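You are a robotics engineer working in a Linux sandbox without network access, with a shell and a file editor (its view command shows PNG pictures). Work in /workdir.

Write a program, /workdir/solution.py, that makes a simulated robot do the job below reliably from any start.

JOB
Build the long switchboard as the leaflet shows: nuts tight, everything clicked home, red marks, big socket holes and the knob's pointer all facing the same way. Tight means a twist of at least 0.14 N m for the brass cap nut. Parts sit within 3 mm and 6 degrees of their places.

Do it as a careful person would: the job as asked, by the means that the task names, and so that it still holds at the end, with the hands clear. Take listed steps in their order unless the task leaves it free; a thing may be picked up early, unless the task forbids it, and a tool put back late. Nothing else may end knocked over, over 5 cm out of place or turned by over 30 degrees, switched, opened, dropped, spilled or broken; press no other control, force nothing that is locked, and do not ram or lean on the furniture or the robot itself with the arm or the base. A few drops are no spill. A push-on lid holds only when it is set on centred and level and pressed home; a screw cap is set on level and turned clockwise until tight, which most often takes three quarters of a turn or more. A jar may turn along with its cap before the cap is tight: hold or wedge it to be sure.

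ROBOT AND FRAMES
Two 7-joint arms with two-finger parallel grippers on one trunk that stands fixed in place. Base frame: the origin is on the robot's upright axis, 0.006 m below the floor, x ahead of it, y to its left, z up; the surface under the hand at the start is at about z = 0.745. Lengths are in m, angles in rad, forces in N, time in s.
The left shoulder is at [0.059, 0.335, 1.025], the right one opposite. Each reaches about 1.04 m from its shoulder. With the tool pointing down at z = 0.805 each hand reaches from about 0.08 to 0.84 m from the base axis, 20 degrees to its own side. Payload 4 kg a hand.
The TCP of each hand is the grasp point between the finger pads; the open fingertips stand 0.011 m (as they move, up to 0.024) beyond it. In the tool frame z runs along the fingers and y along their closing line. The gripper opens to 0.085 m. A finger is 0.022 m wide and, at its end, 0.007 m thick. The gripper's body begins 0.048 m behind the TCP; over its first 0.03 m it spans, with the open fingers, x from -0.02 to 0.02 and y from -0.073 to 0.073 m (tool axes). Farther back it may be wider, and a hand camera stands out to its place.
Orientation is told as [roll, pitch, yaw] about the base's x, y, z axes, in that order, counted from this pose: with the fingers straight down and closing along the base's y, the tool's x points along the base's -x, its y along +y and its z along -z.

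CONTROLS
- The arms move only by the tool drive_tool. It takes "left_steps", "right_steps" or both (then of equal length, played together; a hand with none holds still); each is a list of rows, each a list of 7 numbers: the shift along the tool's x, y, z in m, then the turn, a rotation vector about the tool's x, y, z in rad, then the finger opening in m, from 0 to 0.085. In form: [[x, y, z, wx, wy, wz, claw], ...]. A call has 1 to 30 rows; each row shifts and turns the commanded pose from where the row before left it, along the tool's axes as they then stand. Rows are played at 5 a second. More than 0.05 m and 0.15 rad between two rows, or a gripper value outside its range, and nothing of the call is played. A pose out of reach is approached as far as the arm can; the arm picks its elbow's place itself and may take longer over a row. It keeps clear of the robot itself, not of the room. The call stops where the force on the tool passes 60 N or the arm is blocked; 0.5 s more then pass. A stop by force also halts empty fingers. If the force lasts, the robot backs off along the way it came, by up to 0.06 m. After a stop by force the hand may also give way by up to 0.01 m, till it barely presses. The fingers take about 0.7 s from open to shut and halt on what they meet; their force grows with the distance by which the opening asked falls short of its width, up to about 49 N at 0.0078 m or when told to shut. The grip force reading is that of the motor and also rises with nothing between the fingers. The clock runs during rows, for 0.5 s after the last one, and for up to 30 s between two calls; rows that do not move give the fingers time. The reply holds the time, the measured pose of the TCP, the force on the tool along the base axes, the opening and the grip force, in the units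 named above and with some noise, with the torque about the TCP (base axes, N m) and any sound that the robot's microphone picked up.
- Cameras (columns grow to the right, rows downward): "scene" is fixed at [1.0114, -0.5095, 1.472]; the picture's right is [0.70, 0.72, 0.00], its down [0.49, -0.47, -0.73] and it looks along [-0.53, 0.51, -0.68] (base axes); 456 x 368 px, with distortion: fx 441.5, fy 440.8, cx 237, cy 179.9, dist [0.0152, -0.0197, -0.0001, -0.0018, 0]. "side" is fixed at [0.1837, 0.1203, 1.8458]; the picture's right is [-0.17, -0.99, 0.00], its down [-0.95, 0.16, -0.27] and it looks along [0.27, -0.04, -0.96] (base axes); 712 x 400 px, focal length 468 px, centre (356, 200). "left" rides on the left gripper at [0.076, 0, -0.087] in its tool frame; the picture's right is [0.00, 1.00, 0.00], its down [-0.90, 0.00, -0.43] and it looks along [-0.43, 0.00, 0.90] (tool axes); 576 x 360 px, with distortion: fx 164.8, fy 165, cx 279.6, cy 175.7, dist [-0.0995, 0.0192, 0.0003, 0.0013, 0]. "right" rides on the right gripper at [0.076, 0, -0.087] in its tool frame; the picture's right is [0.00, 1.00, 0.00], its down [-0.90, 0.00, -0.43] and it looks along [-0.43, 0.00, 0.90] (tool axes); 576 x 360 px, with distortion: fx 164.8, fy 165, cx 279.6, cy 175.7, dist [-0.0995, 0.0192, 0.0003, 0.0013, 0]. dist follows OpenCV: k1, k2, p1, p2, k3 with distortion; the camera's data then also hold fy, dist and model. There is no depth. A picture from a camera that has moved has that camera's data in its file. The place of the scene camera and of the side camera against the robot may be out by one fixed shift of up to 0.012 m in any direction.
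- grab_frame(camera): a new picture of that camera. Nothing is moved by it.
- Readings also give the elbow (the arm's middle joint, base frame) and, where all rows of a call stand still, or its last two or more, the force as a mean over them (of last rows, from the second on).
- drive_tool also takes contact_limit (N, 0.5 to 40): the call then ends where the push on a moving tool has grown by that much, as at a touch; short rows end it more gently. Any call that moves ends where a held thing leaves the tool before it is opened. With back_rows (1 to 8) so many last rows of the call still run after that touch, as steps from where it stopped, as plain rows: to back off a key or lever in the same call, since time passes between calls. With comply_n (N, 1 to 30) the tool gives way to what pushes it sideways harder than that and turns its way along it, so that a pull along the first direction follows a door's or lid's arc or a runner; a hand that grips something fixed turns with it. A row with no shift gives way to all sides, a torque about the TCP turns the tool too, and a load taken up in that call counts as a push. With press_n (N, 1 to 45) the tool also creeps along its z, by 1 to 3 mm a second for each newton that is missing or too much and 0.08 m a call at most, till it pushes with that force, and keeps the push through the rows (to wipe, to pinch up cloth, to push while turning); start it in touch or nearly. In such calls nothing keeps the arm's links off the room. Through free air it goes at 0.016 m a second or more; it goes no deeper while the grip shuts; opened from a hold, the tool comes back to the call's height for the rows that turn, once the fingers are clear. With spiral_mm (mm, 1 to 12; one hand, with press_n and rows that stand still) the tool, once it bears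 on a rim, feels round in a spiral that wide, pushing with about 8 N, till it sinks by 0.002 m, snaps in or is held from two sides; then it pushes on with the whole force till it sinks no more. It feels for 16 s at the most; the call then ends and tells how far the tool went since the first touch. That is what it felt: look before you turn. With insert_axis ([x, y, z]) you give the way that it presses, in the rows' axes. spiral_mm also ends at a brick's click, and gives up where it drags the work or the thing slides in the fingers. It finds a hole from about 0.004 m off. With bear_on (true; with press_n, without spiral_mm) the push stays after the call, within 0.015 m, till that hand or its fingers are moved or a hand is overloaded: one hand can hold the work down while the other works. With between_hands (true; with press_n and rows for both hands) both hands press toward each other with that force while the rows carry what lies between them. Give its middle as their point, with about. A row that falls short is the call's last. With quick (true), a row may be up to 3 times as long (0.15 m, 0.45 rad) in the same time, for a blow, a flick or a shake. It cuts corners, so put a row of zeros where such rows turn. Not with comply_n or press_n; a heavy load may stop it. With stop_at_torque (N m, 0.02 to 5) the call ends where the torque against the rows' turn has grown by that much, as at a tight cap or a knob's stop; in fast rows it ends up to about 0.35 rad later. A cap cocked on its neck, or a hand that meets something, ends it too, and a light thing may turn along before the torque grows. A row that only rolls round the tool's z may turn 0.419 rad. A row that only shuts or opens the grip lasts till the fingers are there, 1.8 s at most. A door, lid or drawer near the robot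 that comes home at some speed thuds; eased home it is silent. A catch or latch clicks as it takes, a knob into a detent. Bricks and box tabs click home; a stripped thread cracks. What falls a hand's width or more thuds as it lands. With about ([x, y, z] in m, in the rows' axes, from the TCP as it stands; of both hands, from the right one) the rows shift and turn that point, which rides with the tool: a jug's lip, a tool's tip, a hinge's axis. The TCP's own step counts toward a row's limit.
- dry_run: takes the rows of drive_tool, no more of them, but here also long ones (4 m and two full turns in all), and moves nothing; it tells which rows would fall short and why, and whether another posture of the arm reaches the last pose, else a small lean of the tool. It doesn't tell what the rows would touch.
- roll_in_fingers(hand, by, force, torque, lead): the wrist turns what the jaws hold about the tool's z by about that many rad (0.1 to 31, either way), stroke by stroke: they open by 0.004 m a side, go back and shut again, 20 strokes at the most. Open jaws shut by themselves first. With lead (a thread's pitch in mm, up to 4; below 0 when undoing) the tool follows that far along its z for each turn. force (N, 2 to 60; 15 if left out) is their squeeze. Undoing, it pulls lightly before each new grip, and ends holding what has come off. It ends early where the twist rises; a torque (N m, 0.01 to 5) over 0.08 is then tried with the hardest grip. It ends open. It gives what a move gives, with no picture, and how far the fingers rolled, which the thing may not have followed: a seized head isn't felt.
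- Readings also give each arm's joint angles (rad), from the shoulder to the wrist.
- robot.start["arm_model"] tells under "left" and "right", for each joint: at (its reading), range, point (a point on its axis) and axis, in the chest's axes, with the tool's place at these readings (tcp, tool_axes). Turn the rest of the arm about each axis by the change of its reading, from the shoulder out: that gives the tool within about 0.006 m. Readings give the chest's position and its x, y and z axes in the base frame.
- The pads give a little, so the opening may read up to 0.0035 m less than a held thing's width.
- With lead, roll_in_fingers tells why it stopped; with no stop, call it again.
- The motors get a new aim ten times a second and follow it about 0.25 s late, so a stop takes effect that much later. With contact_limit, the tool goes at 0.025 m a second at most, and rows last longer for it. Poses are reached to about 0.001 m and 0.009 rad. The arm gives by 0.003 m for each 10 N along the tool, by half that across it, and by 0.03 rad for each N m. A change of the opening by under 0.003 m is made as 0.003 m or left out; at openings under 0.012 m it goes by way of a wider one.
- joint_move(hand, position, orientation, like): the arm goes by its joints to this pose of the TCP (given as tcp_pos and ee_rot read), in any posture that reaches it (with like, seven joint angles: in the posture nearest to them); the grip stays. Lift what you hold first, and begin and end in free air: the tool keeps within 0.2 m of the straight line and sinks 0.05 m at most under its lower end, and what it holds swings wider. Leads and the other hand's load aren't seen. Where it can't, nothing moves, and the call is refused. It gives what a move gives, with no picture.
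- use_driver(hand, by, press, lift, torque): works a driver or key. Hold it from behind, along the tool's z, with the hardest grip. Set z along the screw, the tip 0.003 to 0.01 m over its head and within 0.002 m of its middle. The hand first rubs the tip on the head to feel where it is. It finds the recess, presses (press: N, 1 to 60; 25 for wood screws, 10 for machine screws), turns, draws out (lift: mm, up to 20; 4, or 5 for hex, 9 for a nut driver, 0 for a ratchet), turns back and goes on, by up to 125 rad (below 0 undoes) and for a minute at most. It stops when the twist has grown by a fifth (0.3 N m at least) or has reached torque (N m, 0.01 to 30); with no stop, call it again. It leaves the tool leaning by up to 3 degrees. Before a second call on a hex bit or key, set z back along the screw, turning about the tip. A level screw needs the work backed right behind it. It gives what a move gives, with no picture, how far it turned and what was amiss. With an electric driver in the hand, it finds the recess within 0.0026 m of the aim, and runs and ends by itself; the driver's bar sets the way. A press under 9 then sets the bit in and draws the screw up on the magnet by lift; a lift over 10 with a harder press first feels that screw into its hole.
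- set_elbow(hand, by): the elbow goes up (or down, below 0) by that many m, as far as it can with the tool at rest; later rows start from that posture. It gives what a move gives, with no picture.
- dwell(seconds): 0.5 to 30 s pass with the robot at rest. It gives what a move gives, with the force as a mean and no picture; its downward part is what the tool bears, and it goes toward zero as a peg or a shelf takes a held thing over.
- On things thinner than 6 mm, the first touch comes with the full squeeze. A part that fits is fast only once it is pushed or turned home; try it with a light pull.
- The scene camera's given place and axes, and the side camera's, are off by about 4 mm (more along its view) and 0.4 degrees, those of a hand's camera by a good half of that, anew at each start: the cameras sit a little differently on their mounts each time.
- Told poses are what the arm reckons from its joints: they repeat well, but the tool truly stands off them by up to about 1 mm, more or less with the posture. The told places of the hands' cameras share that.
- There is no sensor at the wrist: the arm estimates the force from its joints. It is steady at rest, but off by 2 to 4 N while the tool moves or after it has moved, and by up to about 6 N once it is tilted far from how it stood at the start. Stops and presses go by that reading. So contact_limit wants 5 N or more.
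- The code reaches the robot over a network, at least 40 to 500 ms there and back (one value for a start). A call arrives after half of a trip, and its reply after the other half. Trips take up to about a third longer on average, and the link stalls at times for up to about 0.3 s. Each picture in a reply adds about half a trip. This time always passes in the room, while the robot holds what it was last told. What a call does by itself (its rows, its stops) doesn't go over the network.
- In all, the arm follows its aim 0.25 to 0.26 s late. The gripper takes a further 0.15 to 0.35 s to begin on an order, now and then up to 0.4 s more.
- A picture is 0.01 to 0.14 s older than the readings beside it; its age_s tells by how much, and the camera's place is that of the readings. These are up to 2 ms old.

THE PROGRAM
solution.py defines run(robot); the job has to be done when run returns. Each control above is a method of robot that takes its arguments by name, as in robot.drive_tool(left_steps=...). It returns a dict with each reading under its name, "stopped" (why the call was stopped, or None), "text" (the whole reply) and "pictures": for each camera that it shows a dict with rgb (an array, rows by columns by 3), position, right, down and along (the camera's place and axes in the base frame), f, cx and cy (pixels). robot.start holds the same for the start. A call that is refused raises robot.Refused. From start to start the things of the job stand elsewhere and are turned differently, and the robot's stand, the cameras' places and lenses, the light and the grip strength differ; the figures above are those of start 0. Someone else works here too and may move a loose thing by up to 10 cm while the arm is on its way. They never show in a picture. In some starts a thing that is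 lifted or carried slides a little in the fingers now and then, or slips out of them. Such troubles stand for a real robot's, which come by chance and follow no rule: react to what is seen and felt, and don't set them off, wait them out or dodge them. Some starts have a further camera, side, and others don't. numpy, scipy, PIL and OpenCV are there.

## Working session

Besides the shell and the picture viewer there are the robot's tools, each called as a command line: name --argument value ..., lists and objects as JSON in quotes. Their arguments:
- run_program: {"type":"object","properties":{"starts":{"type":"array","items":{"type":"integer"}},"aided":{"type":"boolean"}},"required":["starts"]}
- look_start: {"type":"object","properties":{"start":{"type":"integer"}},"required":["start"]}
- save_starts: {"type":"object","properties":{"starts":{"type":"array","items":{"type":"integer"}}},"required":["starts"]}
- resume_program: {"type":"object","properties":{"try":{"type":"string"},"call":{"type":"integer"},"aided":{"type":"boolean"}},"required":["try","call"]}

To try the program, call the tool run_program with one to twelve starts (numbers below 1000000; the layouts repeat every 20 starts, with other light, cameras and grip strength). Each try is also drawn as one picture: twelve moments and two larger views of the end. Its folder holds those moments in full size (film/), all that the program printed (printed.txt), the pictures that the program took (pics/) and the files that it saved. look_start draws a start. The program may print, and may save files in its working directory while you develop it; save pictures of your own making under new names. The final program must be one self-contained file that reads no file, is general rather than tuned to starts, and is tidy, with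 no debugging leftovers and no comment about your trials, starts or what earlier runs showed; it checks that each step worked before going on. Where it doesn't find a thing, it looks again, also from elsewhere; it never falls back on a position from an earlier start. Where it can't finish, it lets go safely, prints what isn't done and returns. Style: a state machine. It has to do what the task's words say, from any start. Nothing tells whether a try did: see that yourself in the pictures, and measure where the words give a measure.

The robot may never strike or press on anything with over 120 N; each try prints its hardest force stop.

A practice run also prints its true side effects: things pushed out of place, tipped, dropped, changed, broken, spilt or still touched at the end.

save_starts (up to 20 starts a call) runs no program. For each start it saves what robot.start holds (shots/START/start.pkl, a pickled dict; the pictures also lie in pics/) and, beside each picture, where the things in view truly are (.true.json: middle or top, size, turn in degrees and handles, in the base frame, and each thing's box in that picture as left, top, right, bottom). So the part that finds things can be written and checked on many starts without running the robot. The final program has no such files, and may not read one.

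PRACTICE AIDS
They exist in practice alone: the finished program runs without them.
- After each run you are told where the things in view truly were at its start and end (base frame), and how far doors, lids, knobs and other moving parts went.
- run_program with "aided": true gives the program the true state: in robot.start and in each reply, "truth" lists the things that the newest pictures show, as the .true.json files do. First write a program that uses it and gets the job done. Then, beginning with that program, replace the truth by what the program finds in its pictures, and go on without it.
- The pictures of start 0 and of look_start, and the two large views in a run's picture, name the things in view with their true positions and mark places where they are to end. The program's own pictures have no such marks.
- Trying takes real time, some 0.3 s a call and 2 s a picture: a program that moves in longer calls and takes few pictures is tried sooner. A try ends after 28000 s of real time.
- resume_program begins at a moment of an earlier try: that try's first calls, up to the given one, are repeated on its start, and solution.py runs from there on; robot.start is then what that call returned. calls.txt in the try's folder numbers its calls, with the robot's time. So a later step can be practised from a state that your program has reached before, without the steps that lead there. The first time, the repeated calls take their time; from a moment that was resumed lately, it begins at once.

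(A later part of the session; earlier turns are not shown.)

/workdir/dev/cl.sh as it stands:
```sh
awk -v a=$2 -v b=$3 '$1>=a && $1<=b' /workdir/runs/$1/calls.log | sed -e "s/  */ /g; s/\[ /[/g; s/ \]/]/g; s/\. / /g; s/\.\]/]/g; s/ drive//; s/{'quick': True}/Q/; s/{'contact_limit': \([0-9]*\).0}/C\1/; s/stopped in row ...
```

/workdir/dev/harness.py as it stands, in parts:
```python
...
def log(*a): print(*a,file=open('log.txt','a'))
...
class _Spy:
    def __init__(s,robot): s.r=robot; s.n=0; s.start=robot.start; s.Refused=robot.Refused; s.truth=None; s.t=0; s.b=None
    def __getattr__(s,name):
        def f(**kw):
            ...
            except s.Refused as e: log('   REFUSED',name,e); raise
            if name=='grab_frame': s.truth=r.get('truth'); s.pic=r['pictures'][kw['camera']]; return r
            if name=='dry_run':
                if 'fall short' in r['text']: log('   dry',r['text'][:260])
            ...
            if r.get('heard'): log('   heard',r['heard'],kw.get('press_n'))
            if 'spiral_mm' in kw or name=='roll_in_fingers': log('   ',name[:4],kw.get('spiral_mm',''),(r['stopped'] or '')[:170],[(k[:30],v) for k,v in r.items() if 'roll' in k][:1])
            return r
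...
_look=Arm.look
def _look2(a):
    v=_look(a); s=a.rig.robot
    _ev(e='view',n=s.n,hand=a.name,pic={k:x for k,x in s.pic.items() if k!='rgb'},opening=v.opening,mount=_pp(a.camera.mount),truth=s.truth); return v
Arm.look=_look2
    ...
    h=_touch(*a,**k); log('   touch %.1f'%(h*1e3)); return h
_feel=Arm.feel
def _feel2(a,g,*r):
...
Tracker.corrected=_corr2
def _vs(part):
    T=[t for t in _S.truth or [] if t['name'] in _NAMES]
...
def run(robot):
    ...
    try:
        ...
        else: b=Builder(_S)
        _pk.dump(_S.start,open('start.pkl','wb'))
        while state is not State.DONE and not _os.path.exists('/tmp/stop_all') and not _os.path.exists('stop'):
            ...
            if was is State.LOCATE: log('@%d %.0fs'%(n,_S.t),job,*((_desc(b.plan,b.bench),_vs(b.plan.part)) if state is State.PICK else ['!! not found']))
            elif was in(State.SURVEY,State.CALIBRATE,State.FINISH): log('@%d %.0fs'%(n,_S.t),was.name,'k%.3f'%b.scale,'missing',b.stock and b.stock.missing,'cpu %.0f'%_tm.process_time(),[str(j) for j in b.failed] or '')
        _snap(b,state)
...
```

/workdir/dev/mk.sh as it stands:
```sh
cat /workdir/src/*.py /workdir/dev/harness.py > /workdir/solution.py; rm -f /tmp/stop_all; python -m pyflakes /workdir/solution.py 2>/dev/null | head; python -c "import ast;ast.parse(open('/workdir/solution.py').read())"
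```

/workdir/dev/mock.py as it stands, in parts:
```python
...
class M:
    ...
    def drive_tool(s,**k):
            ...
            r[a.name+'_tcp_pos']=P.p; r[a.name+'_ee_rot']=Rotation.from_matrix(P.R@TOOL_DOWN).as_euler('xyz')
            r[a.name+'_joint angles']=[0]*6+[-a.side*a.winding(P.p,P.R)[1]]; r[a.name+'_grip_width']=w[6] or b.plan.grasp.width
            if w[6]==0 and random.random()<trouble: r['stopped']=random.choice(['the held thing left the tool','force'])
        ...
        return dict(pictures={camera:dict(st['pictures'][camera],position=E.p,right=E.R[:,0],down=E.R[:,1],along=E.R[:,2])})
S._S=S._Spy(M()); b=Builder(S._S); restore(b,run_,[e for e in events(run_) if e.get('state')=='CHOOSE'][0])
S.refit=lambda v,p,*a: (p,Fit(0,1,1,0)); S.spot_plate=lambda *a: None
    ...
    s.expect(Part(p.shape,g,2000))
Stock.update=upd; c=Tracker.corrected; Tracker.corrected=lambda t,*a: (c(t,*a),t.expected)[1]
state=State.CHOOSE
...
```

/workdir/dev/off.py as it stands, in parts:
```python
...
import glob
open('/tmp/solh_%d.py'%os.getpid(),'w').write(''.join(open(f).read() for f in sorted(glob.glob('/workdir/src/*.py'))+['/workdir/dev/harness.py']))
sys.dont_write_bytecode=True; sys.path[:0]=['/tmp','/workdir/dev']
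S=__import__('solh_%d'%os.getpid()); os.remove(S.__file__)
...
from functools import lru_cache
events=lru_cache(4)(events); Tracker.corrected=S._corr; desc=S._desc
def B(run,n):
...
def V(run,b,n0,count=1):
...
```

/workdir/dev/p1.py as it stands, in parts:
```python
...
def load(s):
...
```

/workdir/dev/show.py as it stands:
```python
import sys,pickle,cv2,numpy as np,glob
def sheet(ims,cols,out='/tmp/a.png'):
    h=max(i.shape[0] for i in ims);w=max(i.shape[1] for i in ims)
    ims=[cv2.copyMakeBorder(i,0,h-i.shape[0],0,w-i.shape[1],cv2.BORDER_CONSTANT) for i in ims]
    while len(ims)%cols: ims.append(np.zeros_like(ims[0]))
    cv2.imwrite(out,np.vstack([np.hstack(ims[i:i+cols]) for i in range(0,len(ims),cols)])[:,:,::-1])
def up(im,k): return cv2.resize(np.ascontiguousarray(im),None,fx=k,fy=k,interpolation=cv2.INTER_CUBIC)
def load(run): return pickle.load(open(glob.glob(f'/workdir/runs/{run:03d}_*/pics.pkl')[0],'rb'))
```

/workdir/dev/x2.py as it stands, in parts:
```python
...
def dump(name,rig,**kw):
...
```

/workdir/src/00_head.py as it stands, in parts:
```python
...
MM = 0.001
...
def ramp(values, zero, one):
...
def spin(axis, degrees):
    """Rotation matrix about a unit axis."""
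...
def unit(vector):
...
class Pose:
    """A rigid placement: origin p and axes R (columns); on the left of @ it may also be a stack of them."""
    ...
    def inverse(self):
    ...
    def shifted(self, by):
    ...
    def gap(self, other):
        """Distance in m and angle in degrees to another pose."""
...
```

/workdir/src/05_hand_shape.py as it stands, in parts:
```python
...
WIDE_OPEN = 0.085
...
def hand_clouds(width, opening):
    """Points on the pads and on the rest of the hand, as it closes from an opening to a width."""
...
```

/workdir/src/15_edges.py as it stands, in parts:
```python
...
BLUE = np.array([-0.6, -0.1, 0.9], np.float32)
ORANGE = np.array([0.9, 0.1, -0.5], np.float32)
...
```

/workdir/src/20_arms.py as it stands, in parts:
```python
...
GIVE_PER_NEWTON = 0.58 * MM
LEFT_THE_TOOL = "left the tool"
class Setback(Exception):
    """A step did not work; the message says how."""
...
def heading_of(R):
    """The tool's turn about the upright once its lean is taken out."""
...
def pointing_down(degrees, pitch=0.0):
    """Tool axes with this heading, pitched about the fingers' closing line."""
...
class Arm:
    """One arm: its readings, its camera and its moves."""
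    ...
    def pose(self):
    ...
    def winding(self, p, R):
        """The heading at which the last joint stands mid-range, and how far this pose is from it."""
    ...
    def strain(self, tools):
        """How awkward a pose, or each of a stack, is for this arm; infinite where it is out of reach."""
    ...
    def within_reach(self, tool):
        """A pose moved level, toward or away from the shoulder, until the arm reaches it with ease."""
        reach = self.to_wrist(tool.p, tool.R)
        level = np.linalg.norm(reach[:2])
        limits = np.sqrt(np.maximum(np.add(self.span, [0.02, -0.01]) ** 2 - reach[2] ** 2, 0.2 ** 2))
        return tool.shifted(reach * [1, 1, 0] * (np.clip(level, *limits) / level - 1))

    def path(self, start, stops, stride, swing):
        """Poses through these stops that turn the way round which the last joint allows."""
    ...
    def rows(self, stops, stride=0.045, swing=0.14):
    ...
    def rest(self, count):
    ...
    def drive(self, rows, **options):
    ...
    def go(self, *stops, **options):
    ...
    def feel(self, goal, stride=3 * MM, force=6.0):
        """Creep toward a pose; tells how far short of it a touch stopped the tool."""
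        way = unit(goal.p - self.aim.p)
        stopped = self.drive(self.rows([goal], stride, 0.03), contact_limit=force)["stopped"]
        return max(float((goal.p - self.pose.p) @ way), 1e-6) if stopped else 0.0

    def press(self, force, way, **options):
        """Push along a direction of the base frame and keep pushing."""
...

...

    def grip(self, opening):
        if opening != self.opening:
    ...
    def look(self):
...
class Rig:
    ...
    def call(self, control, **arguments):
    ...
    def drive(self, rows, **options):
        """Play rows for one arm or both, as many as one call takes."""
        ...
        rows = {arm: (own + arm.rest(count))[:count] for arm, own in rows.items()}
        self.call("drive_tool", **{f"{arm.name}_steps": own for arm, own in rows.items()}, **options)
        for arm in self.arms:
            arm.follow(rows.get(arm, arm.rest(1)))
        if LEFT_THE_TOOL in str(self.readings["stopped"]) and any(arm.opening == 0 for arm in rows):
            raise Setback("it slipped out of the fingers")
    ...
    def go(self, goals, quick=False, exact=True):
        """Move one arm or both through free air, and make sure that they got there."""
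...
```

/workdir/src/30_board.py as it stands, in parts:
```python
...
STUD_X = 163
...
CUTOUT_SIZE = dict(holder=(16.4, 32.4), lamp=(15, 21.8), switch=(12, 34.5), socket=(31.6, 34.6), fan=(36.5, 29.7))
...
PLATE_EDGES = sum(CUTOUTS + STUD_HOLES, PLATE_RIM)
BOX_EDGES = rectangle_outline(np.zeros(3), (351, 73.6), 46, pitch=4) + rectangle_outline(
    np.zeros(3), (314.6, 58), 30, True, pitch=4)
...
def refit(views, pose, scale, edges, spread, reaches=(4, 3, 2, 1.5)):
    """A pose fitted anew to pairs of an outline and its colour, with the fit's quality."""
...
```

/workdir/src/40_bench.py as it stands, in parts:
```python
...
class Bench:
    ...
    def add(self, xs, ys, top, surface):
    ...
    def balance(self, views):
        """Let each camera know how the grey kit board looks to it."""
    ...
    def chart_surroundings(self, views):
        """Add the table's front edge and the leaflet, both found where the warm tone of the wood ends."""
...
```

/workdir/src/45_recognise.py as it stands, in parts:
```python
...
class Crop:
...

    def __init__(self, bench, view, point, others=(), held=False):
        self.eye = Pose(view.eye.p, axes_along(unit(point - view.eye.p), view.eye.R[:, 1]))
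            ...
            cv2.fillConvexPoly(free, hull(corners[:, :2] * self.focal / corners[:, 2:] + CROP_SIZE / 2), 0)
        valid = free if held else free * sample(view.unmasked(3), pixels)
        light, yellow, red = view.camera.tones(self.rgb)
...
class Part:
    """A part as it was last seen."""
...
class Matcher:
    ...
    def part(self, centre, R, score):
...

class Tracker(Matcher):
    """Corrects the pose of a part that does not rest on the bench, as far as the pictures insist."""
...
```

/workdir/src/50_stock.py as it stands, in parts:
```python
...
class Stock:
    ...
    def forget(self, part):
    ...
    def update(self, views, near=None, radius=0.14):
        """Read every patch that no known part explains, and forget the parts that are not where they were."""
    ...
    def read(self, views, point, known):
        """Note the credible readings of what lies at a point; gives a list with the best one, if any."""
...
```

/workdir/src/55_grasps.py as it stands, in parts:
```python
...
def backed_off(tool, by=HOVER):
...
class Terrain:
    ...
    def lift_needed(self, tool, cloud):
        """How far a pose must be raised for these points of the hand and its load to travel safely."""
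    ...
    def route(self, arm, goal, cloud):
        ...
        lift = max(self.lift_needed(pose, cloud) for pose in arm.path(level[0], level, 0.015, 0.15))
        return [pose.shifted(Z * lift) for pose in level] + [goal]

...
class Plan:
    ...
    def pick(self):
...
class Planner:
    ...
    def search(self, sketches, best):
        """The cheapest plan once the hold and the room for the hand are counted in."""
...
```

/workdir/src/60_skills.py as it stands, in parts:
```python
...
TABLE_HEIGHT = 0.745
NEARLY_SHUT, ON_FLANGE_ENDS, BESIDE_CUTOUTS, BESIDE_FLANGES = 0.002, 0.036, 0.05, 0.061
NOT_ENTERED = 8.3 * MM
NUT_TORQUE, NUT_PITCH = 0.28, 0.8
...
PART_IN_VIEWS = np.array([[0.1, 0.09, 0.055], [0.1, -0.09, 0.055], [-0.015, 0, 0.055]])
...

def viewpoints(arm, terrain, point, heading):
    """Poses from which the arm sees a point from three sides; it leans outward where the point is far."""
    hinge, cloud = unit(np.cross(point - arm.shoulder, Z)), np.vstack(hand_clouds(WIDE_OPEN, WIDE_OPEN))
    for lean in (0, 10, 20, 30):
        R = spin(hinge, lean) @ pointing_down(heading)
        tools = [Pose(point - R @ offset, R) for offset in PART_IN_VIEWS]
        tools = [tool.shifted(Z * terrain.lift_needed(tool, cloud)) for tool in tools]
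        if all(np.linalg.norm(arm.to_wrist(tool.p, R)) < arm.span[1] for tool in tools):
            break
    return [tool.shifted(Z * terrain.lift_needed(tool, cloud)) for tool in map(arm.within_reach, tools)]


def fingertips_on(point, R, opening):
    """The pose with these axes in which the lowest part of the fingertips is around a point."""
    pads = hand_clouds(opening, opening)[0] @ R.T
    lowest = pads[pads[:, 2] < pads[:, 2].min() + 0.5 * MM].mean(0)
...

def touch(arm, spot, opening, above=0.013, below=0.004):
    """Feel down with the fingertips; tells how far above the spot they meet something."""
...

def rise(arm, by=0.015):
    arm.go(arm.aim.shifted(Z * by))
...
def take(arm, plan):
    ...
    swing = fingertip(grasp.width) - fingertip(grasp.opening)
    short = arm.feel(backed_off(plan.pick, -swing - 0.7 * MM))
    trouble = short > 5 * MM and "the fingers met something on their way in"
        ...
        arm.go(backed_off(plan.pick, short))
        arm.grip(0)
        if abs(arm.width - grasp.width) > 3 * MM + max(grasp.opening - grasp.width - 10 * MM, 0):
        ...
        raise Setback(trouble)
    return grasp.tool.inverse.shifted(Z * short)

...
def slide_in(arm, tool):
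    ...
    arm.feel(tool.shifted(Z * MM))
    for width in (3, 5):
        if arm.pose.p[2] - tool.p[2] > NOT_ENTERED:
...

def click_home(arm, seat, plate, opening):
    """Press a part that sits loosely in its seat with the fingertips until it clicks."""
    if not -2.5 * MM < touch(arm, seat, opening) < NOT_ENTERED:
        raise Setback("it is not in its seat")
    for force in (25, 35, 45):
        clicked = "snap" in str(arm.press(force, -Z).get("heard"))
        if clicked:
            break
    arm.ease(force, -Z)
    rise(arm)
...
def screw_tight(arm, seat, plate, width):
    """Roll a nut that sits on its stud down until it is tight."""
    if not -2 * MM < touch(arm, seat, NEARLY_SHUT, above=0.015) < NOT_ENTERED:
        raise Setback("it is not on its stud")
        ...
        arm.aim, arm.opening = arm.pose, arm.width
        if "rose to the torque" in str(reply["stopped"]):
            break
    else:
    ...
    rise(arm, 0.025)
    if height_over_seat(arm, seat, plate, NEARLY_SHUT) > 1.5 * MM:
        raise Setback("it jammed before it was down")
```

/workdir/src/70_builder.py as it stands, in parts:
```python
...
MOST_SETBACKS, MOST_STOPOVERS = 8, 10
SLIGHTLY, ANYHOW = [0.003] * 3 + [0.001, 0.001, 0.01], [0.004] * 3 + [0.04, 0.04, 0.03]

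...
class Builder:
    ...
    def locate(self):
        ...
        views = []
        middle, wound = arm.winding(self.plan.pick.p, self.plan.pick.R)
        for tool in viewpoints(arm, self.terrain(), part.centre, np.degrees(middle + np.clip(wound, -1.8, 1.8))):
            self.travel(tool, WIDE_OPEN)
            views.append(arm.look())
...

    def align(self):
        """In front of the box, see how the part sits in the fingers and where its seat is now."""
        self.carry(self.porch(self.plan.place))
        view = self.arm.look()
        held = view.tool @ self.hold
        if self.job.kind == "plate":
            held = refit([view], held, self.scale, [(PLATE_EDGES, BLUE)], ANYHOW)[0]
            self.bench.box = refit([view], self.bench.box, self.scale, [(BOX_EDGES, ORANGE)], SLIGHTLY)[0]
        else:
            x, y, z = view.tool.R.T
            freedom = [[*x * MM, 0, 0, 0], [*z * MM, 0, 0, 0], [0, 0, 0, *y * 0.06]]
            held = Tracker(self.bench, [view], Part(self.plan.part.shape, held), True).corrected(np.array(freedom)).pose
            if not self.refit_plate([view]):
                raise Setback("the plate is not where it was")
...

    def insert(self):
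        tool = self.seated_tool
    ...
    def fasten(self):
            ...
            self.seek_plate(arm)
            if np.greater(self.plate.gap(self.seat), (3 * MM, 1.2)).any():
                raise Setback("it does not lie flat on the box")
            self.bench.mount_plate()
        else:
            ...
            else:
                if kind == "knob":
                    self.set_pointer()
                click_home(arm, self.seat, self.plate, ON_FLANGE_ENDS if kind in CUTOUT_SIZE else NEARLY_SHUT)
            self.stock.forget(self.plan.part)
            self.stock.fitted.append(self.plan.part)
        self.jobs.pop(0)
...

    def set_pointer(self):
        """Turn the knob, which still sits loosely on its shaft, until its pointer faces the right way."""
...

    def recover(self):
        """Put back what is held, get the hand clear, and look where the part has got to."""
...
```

View /tmp/a.png

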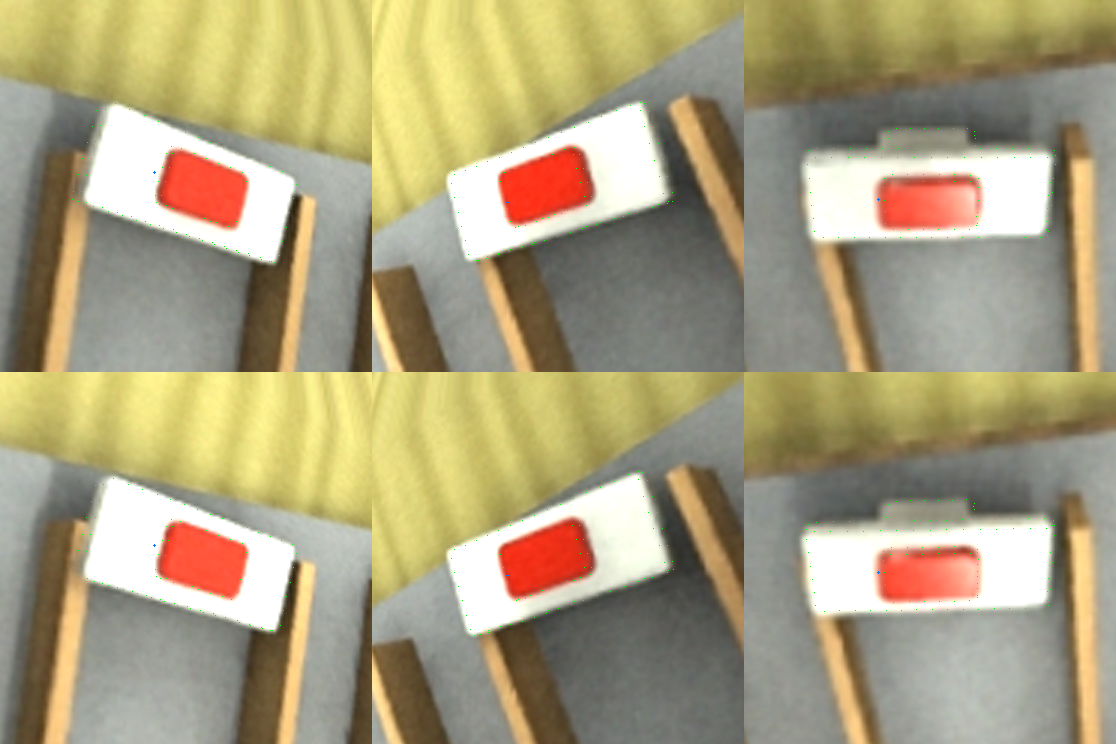

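```bash
cd /workdir
python - <<'E'
import re,numpy as np,pickle
np.set_printoptions(precision=2,suppress=True,linewidth=200)
st=pickle.load(open('/workdir/runs/019_start0/start.pkl','rb'))
print(st['arm_model']['left']['range'],st['arm_model']['right']['range'])
for s in (0,2,18):
    for h in 'lr':
        q=np.array([eval(re.search(r' q (\[.*?\])',l)[1]) for l in open(f'/workdir/runs/019_start{s}/calls.log') if l.split()[3]==h])
        print(s,h,q.min(0),q.max(0),q[-1])
E
sh dev/cl.sh 019_start0 294 306 's/x/x/' | cut -c1-200; grep -c . runs/019_start0/printed.txt
```

```text
[[-3.05433, 3.05433], [-2.19911, 2.19911], [-3.05433, 3.05433], [0.03491, 2.53073], [-3.05433, 3.05433], [-2.04204, 2.04204], [-3.05433, 3.05433]] [[-3.05433, 3.05433], [-2.19911, 2.19911], [-3.05433, 3.05433], [0.03491, 2.53073], [-3.05433, 3.05433], [-2.04204, 2.04204], [-3.05433, 3.05433]]
0 l [-1.02  0.11 -0.93  0.02 -0.94  0.43 -2.36] [1.14 1.22 1.27 2.4  0.82 2.   2.87] [-1.    0.35 -0.64  1.79  0.23  1.08  0.28]
0 r [-1.15  0.21 -1.19  0.88 -1.04 -0.67 -2.96] [1.32 1.19 1.28 2.42 0.99 1.7  2.4 ] [-1.11  0.39 -0.81  1.79  0.31  1.09  0.2 ]
2 l [-0.91  0.23 -0.52  0.71 -1.12  0.34 -1.98] [1.4  1.2  1.38 2.42 0.2  1.55 1.7 ] [-0.31  0.28  0.26  1.81 -0.08  1.06  0.59]
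2 r [-1.32  0.24 -1.12  0.71 -1.08  0.34 -2.99] [1.38 1.15 1.35 2.4  0.94 1.48 2.24] [-0.36  0.28  0.2   1.82 -0.06  1.05  0.58]
18 l [-1.37  0.04 -1.41  0.95 -0.65  0.33 -2.63] [1.64 1.19 0.69 2.41 1.31 1.6  1.28] [-0.09  0.3   0.54  1.82 -0.17  1.07  0.7 ]
18 r [-1.37  0.02 -1.63  0.9  -1.15  0.2  -2.98] [1.63 1.64 1.42 2.43 1.22 1.78 2.05] [-1.26  0.49 -1.07  1.78  0.47  1.16  0.03]
294 872.0 r 2 Q [590.4 -352.8 794.5] [10 0.8 -87.4] w 0.0851 F [0.5, 1.5, -0.2] q [-0.581, 0.932, -0.881, 1.709, 0.995, 0.796, 0.88] 
296 874.1 r 2 [590.7 -353.3 825.1] [10.1 0.8 -87.4] w 0.0851 F [-0.2, 0.9, -0.9] q [-0.611, 0.895, -0.942, 1.686, 0.951, 0.864, 0.916] 
297 876.0 r 4 Q [767.7 -346 824.1] [9.9 0.8 -87.4] w 0.0851 F [0.1, 0.6, 0.5] q [-0.326, 1.189, -0.915, 0.878, 0.888, 1.203, 1.258] 
298 877.4 r 2 Q [767.6 -346.4 824.6] [10 0.9 -87.4] w 0.0851 F [0.2, 0.7, 0.5] q [-0.328, 1.187, -0.915, 0.883, 0.888, 1.199, 1.257] 
300 879.9 r 3 Q [674.2 -234.3 825.7] [10.1 1 -87.8] w 0.0851 F [-1.2, 0.2, -0.1] q [-0.272, 1.019, -0.899, 1.333, 0.922, 1.021, 0.855] 
301 881.2 r 2 Q [673.8 -234.6 812] [10.1 1 -87.9] w 0.0851 F [-0.5, 0.5, 0.2] q [-0.269, 1.037, -0.883, 1.342, 0.934, 0.995, 0.843] 
304 884.7 r 2 [674 -234.5 817.5] [10.1 1 -87.8] w 0.0851 F [0.0, 1.1, -0.9] q [-0.269, 1.028, -0.888, 1.339, 0.927, 1.004, 0.848] 
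305 886.7 r 3 [673.9 -234.6 817.2] [10.1 1 -87.8] w 0.0653 F [-0.3, 1.0, -0.5] q [-0.269, 1.03, -0.887, 1.339, 0.927, 1.004, 0.848] 
306 888.1 r 2 Q [684.5 -247.8 817] [-0.2 0.1 -88] w 0.0653 F [-0.6, 2.1, -0.9] q [-0.182, 1.114, -0.819, 1.025, 0.752, 1.276, 1.077] 
53
```

```bash
cd /workdir && sed -n 1,12p runs/019_start0/printed.txt; sh dev/sl.sh 019_start0 | grep '^@293' | cut -c1-500; sh dev/cl.sh 019_start0 329 352 's/x/x/' | cut -c1-200;  grep -n ' r ' runs/019_start0/calls.log | python -c "
import sys,re
for l in sys.stdin:
    q=eval(re.search(r' q (\[.*?\])',l)[1])
    if q[5]<0.15 or abs(q[6])>2.9: print(re.sub(' +',' ',l)[:190].strip())
"
```

```text
plate at +0 mm, FASTEN: it does not lie flat on the box
switch at -90 mm, LOCATE: a pose was out of reach
switch at -90 mm, LOCATE: a pose was out of reach
switch at -90 mm, LOCATE: a pose was out of reach
switch at -90 mm, LOCATE: a pose was out of reach
switch at -90 mm, LOCATE: a pose was out of reach
switch at -90 mm, LOCATE: a pose was out of reach
switch at -90 mm, LOCATE: a pose was out of reach
switch at -90 mm, LOCATE: a pose was out of reach
switch at -68 mm, LOCATE: a pose was out of reach
switch at -68 mm, LOCATE: a pose was out of reach
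switch at -68 mm, LOCATE: a pose was out of reach
329 931.2 r 4 [579.8 -35.3 852.8] [0.8 -0.2 -86] w 0.0365 F [-1.0, 0.8, -2.0] q [0.171, 0.983, -0.789, 1.18, 0.689, 1.229, 0.696] 
330 932.6 r 2 [580.1 -35.4 868.3] [0.8 -0.2 -86] w 0.0365 F [-0.9, 0.1, -1.2] q [0.171, 0.965, -0.796, 1.161, 0.677, 1.26, 0.709] 
331 934.5 r 2 [579.9 -35.2 905] [0.8 -0.2 -86] w 0.0365 F [-0.2, 1.5, 0.5] q [0.176, 0.925, -0.806, 1.108, 0.648, 1.335, 0.735] 
332 937.3 r 8 Q [399 -520.5 964.6] [-0.1 0.1 179.9] w 0.0851 F [-0.9, 0.9, -0.6] q [-0.946, 0.332, -0.564, 1.794, 0.199, 1.07, 0.311] 
333 940.4 l 8 Q [736.9 480.4 963.3] [-0.2 -0.2 81.5] w 0.0851 F [-2.7, 1.0, 0.7] q [-0.222, 1.223, -0.276, 0.017, 0.274, 1.895, 1.936] 
334 944.7 l 2 Q [739.6 480.3 963.8] [-0.8 -0.1 81] w 0.0851 F [0.3, 1.8, -0.2] q [-0.222, 1.22, -0.112, 0.019, 0.108, 1.89, 1.946] 
335 945.9 l 2 Q [739 481.1 963.8] [-0.7 0.1 81.1] w 0.0851 F [-1.9, 1.6, 0.9] q [-0.225, 1.22, -0.113, 0.019, 0.106, 1.892, 1.946] 
336 949.4 l 2 Q [738.4 479.7 962.4] [-0.4 -0.1 80.1] w 0.0851 F [-1.6, 2.7, 1.4] q [-0.22, 1.222, -0.15, 0.019, 0.148, 1.892, 1.96] 
337 951.4 l 4 [738.4 479.4 962.6] [-0.4 -0.3 80.1] w 0.0851 F [-4.1, 0.7, -0.7] q [-0.22, 1.21, -0.147, 0.047, 0.147, 1.876, 1.957] 
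338 952.5 l 2 [738.4 479.4 962.7] [-0.4 -0.3 80.1] w 0.0851 F [-4.2, 0.7, -0.7] q [-0.22, 1.21, -0.147, 0.047, 0.147, 1.876, 1.957] 
339 956.6 l 2 Q [739.3 480.2 961.6] [-0.4 -0.5 81] w 0.0851 F [-2.2, 2.6, 0.3] q [-0.216, 1.22, 0.072, 0.021, -0.065, 1.892, 1.948] 
340 957.8 l 2 Q [738.9 480.9 962.6] [-0.5 -0.4 81] w 0.0851 F [-3.1, 1.4, 1.8] q [-0.218, 1.211, 0.068, 0.037, -0.065, 1.883, 1.95] 
341 961.7 l 2 Q [739 480.1 961.9] [-0.5 -0.2 80.6] w 0.0851 F [-0.6, -0.1, -2.2] q [-0.218, 1.218, 0.183, 0.019, -0.182, 1.897, 1.957] 
342 962.9 l 2 Q [739.1 479.8 962] [-0.5 -0.1 80.5] w 0.0851 F [-3.1, 1.2, -1.9] q [-0.218, 1.218, 0.18, 0.019, -0.182, 1.897, 1.957] 
343 964.6 l 4 [739.1 479.8 962] [-0.5 -0.1 80.5] w 0.0851 F [-3.1, 1.2, -1.9] q [-0.218, 1.218, 0.18, 0.019, -0.182, 1.897, 1.957] 
344 966.2 l 2 [737.6 479.9 969.3] [-0.8 -0.2 80.6] w 0.0851 F [-3.8, 1.8, 0.4] q [-0.216, 1.196, 0.188, 0.047, -0.187, 1.887, 1.96] 
345 967.5 l 2 Q [737.6 479.9 969.4] [-0.8 -0.2 80.6] w 0.0851 F [-3.8, 1.8, 0.3] q [-0.216, 1.196, 0.188, 0.047, -0.187, 1.887, 1.96] 
346 968.7 l 2 Q [737.6 479.8 968.5] [-0.7 -0.2 80.6] w 0.0851 F [-1.9, 2.4, 0.7] q [-0.215, 1.192, 0.188, 0.058, -0.187, 1.88, 1.962] 
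347 970.0 l 2 Q [737.6 479.9 968.4] [-0.7 -0.2 80.6] w 0.0851 F [-2.0, 2.4, 0.7] q [-0.215, 1.192, 0.188, 0.058, -0.187, 1.88, 1.962] 
348 971.2 l 2 Q [737.6 479.9 968.5] [-0.7 -0.2 80.6] w 0.0851 F [-1.9, 2.3, 0.7] q [-0.215, 1.192, 0.188, 0.058, -0.187, 1.88, 1.962] 
349 972.9 l 4 [737.6 480 968.5] [-0.7 -0.2 80.6] w 0.0851 F [-2.0, 2.5, 0.7] q [-0.215, 1.192, 0.188, 0.058, -0.187, 1.88, 1.962] 
350 974.8 l 2 [736.2 480 976.5] [-1 -0.3 80.6] w 0.0851 F [-0.9, 0.9, -2.0] q [-0.22, 1.197, 0.188, 0.017, -0.188, 1.909, 1.957] 
351 976.2 l 2 Q [736.1 479.9 976.3] [-1 -0.3 80.6] w 0.0851 F [-0.9, 0.9, -1.8] q [-0.22, 1.197, 0.188, 0.019, -0.188, 1.909, 1.957] 
352 977.6 l 2 Q [736.1 479.6 975.2] [-0.9 -0.2 80.6] w 0.0851 F [-1.8, 2.1, -0.4] q [-0.22, 1.199, 0.188, 0.019, -0.188, 1.909, 1.957] 
120:157 362.1 roll_ r 0 {'by': 20.0, 'force': 15.0, 'torque': 0.28, 'lead': 0.8} [ 589.1 -143.1 834.4] [ 0.4 -0.3 4.6] w 0.0272 F [-0.3, 0.5, -0.4] q [0.714, 0.876, 0.719, 1.396, -0.613, 1.0
121:158 363.7 drive r 3 [ 589.1 -143.1 834.3] [ 0.4 -0.3 4.6] w 0.0304 F [-0.3, 0.6, -0.3] q [0.714, 0.876, 0.719, 1.396, -0.613, 1.091, -2.955]
915:1050 2132.3 drive r 20 [445.9 -9.1 823.5] [ 0.2 52.5 -115.7] w 0.0314 F [1.7, -1.3, -0.5] q [-0.22, 0.988, -0.796, 2.342, 0.19, -0.595, 0.836]
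916:1051 2133.7 drive r 2 [445.9 -9.2 798.4] [ 0.1 52.3 -115.6] w 0.0314 F [1.8, -0.5, 0.0] q [-0.197, 1.059, -0.752, 2.334, 0.218, -0.646, 0.862]
917:1052 2136.0 drive r 5 {'contact_limit': 6.0} [444.9 -10.4 788. ] [ 0.1 52.3 -115.6] w 0.0314 F [2.4, 0.7, 0.8] q [-0.192, 1.089, -0.733, 2.334, 0.232, -0.67, 0.873] stopped in row 5 (rig
918:1053 2138.0 drive r 3 [445.7 -9.6 788. ] [ 0.1 52.3 -115.6] w 0.0406 F [2.5, 0.4, 0.0] q [-0.19, 1.089, -0.735, 2.33, 0.232, -0.668, 0.873]
919:1054 2139.3 drive r 2 [436.3 -27.8 802.8] [ 0.1 52.3 -115.6] w 0.0406 F [3.2, 0.8, -0.5] q [-0.248, 1.047, -0.75, 2.382, 0.251, -0.654, 0.862]
920:1055 2141.2 drive r 4 [436.5 -27. 905.2] [ 0.2 52.3 -115.6] w 0.0406 F [2.6, -0.3, -1.3] q [-0.394, 0.742, -0.979, 2.356, 0.201, -0.358, 0.686]
```

```bash
cd /workdir && cat > dev/ed.py <<'E'
def rep(f,*pairs):
    f=__import__('glob').glob(f'/workdir/src/{f}*')[0] if '/' not in f else '/workdir/'+f
    s=open(f).read()
    for a,b in zip(pairs[::2],pairs[1::2]):
        if isinstance(a,tuple):
            assert s.count(a[0])==1,(f,a[0],s.count(a[0])); i=s.index(a[0]); j=len(s) if a[1] is None else s.index(a[1],i+1); s=s[:i]+b+s[j:]
        else:
            assert s.count(a)==1,(f,a,s.count(a)); s=s.replace(a,b)
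    open(f,'w').write(s)
E
cp -r src /tmp/src_019; python - <<'E'
import sys; sys.path.insert(0,'/workdir/dev')
from ed import rep
rep('45',("class Tracker(Matcher):",None),"",
 "others=(), held=False):","others=()):",
 "valid = free if held else free * sample","valid = free * sample")
rep('20',
 "until the arm reaches it with ease.","until the arm reaches it.",
 "np.add(self.span, [0.02, -0.01]) ** 2","np.add(self.span, [0.01, 0]) ** 2",
 ('''        stopped = self.drive(self.rows([goal], stride, 0.03)''','''    def press('''),
 '''        if self.drive(self.rows([goal], stride, 0.03), contact_limit=force)["stopped"]:
            return True
        self.aim = goal
        return False

''',
 '''tells how far short of it a touch stopped the tool."""
        way = unit(goal.p - self.aim.p)
''','''tells whether a touch stopped the tool."""
''',
 ('''    def press(''','''    def grip('''),'''    def press(self, force, **options):
        """Push straight down and keep pushing."""
        return self.drive(self.rest(5), press_n=force, insert_axis=(-self.pose.R[2]).tolist(), **options)

    def ease(self, force):
        """Take back a push, which leaves the commanded pose below the tool unless a stop ended it."""
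        if not self.rig.readings["stopped"]:
            self.drive(self.rows([self.aim.shifted(Z * force * GIVE_PER_NEWTON)], 0.008) + self.rest(1))
        self.aim = self.pose

''',
 '''        self.call("drive_tool", **{''','''        holding = any(arm.holding for arm in rows)
        self.call("drive_tool", **{''',
 '''if LEFT_THE_TOOL in str(self.readings["stopped"]) and any(arm.opening == 0 for arm in rows):''','''if holding and LEFT_THE_TOOL in str(self.readings["stopped"]):''')
rep('55',"return [pose.shifted(Z * lift) for pose in level] + [goal]","return [arm.within_reach(pose.shifted(Z * lift)) for pose in level] + [goal]")
rep('60',
 "NEARLY_SHUT, ON_FLANGE_ENDS, BESIDE_CUTOUTS, BESIDE_FLANGES = 0.002, 0.036, 0.05, 0.061\nNOT_ENTERED = 8.3 * MM",
 "SHUT, ON_FLANGE_ENDS, BESIDE_CUTOUTS, BESIDE_FLANGES = 0.0, 0.036, 0.05, 0.061\nSURELY_ENTERED, NOT_ENTERED = 4.5 * MM, 7.7 * MM",
 ("def viewpoints(","def fingertips_on("),'''def viewpoints(arm, terrain, point, heading):
    """Poses near a heading from which the arm sees a point from three sides; they lean outward where it is far."""
    hinge, cloud = unit(np.cross(point - arm.shoulder, Z)), np.vstack(hand_clouds(WIDE_OPEN, WIDE_OPEN))
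    choices = []
    for turned, lean in product(range(-90, 91, 30), (0, 10, 20, 30)):
        R = spin(hinge, lean) @ pointing_down(heading + turned)
        ideal = [Pose(point - R @ offset, R) for offset in PART_IN_VIEWS]
        tools = [arm.within_reach(tool.shifted(Z * terrain.lift_needed(tool, cloud))) for tool in ideal]
        astray = sum(tool.gap(other)[0] for tool, other in zip(tools, ideal))
        wound = max(abs(arm.winding(tool.p, R)[1]) for tool in tools)
        choices.append((astray / 0.015 + abs(turned) / 30 + lean / 8 + 30 * ramp(wound, 2, 3), tools))
    return min(choices, key=lambda choice: choice[0])[1]


''',
 ("def touch(arm","def rise("),'''def centring_axes(arm, spot):
    """Tool axes for pressing on something round without spinning it.

    The tips bear with their corners, and the two corners lie along the arm's outward thrust.
    """
    axes = np.array([pointing_down(heading, pitch) for heading in range(0, 360, 10) for pitch in (-25, -12, 12, 25)])
    outward = unit((spot.p - arm.shoulder) * [1, 1, 0])
    return axes[np.argmin(arm.strain(Pose(spot.p - 0.02 * axes[..., 2], axes)) + 8 * np.abs(axes[..., 0] @ outward))]


def touch(arm, spot, opening, axes=touching_axes, above=0.014, below=0.004):
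    """Feel down with the fingertips; tells how far above the spot they meet something."""
    level = fingertips_on(spot.p, axes(arm, spot), opening)
    arm.grip(opening)
    arm.go(level.shifted(Z * above))
    if not arm.feel(level.shifted(-Z * (below + 6 * GIVE_PER_NEWTON))):
        raise Setback("the fingertips met nothing")
    return arm.pose.p[2] - level.p[2]


''',
 ("    short = arm.feel(backed_off(plan.pick","        arm.grip(0)"),'''    deepest = backed_off(plan.pick, -swing - 1.5 * MM)
    arm.feel(deepest)
    short = max((deepest.p - arm.pose.p) @ deepest.R[:, 2], 0)
    trouble = short > 5.5 * MM and "the fingers met something on their way in"
    if not trouble:
        arm.go(backed_off(deepest, short + swing + 0.3 * MM), exact=False)
''',
 "        arm.grip(0)","        arm.grip(SHUT)",
 "return grasp.tool.inverse.shifted(Z * short)","return grasp.tool.inverse.shifted(Z * (short - MM))",
 ("    for width in (3, 5):","def click_home"),'''    for width, height in ((3, SURELY_ENTERED), (4, NOT_ENTERED), (6, NOT_ENTERED)):
        if arm.pose.p[2] - tool.p[2] > height:
            arm.press(9, spiral_mm=width)
            arm.ease(9)
    if arm.pose.p[2] - tool.p[2] > NOT_ENTERED:
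        raise Setback("it did not enter its seat")


''',
 "def click_home(arm, seat, plate, opening):","def click_home(arm, seat, plate, opening, axes):",
 "if not -2.5 * MM < touch(arm, seat, opening) < NOT_ENTERED:","if not -2.5 * MM < touch(arm, seat, opening, axes) < NOT_ENTERED:",
 "arm.press(force, -Z)","arm.press(force)","arm.ease(force, -Z)","arm.ease(force)",
 "touch(arm, seat, NEARLY_SHUT, above=0.015)","touch(arm, seat, SHUT)",
 '''        if "rose to the torque" in str(reply["stopped"]):
''','''        if "shut on nothing" in str(reply["stopped"]):
            raise Setback("it fell off its stud")
        if "rose to the torque" in str(reply["stopped"]):
''',
 "plate, NEARLY_SHUT)","plate, SHUT)")
rep('70',
 "SLIGHTLY, ANYHOW = [0.003] * 3 + [0.001, 0.001, 0.01], [0.004] * 3 + [0.04, 0.04, 0.03]",
 "SLIGHTLY, ANYHOW = [0.003] * 3 + [1e-5, 1e-5, 0.01], [0.004] * 3 + [0.004, 0.004, 0.03]",
 '''        middle, wound = arm.winding(self.plan.pick.p, self.plan.pick.R)
        for tool in viewpoints(arm, self.terrain(), part.centre, np.degrees(middle + np.clip(wound, -1.8, 1.8))):
''','''        heading = np.degrees(heading_of(self.plan.pick.R)) + (0, 45, -45)[int(self.job.setbacks) % 3]
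        for tool in viewpoints(arm, self.terrain(), part.centre, heading):
''',
 ("    def align(self):","    def insert("),'''    def align(self):
        """From in front of the box, see where the seat is now."""
        self.carry(self.porch(self.plan.place))
        view = self.arm.look()
        if self.job.kind == "plate":
            held, _ = refit([view], view.tool @ self.hold, self.scale, [(PLATE_EDGES, BLUE)], SLIGHTLY)
            self.hold = view.tool.inverse @ held
            self.bench.box, _ = refit([view], self.bench.box, self.scale, [(BOX_EDGES, ORANGE)], SLIGHTLY)
        elif not self.refit_plate([view]):
            raise Setback("the plate is not where it was")
        return State.INSERT

''',
 '''            if np.greater(self.plate.gap(self.seat), (3 * MM, 1.2)).any():
                raise Setback("it does not lie flat on the box")
''','''            holes = np.outer([-STUD_X, STUD_X], X) * MM * self.scale
            if np.linalg.norm(self.plate(holes) - self.seat(holes), axis=1).max() > 4 * MM:
                raise Setback("it does not lie flat on the box")
            self.plate = self.seat
''',
 ('''            else:
                if kind == "knob":''','''            self.stock.forget(self.plan.part)
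            self.stock.fitted'''),'''            else:
                click_home(arm, self.seat, self.plate, ON_FLANGE_ENDS if kind in CUTOUT_SIZE else SHUT,
                           centring_axes if kind == "knob" else touching_axes)
''',
 ("    def set_pointer(self):","    def recover("),"")
rep('dev/harness.py',("_feel=Arm.feel","def _vs(part):"),'''_si=slide_in
def slide_in(a,tool):
    log('   hold',_vs(Part(_S.b.plan.part.shape,_S.tool@_S.b.hold))); _S.z=tool.p[2]; _S.h=[]
    try: _si(a,tool)
    finally: log('   in',*_S.h); _S.z=None
''',
 "s.t=0; s.b=None","s.t=0; s.b=None; s.z=None",
 "                    o={k:v","                    if s.z: s.h.append('%s%.1f'%('s'*('spiral_mm' in kw),(r[h+'_tcp_pos'][2]-s.z)*1e3))\n                    o={k:v",
 ("            if 'spiral_mm' in kw or name","            return r\n        return f"),"            if name=='roll_in_fingers': log('   roll %.0f'%r.get('fingers rolled',0),(r['stopped'] or '')[:170])\n",
 "    v=_look(a); s=a.rig.robot\n","    v=_look(a); s=a.rig.robot; s.tool=v.tool\n",
 "        _pk.dump(_S.start,","        _S.b=b; _pk.dump(_S.start,",
 "'cpu %.0f'%_tm.process_time(),","'cpu %.0f'%_tm.process_time(),'MB',__import__('resource').getrusage(0).ru_maxrss>>10,")
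rep('dev/off.py',"; Tracker.corrected=S._corr","")
rep('dev/mock.py',"; c=Tracker.corrected; Tracker.corrected=lambda t,*a: (c(t,*a),t.expected)[1]","","b=Builder(S._S);","b=S._S.b=Builder(S._S);","w[6] or b.plan.grasp.width","w[6] or (b.plan.grasp.width if state is not State.FASTEN else 0)")
E
for s in 0 18; do /usr/bin/time -f %MkB python dev/mock.py 019_start$s 2>&1 | tail -5; done; sh dev/mk.sh; free -m
```

```text
bash: line 422: /usr/bin/time: No such file or directory
bash: line 422: /usr/bin/time: No such file or directory
               total        used        free      shared  buff/cache   available
Mem:            3984         330        3628          13         252        3654
Swap:              0           0           0
```

```bash
cd /workdir && for s in 0 18; do python dev/mock.py 019_start$s 2>&1 | tail -5; done; sh dev/mk.sh; cat /tmp/tmp*/log.txt | grep FINISH | tail -2
```

```text
The switchboard is built.
robot s 716.2000000000011 calls 550 cpu 10.55362889
The switchboard is built.
robot s 787.3000000000026 calls 605 cpu 12.658664713
```

```bash
cd /workdir && cat > /tmp/q.py <<'E'
import sys,resource; sys.path.insert(0,'/workdir/dev')
from off import *
run='019_start18'; b=B(run,39); vs=V(run,b,39,18); m=lambda: print(resource.getrusage(0).ru_maxrss>>10,time.process_time())
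m(); b.bench.balance(vs); b.bench.chart_surroundings(vs); m(); b.stock.update(vs); m()
b.jobs=b.jobs[-1:]; b.choose(); m()
E
python /tmp/q.py
```

```text
125 0.634094214
189 0.91145688
207 13.348470821
213 13.721349374
```

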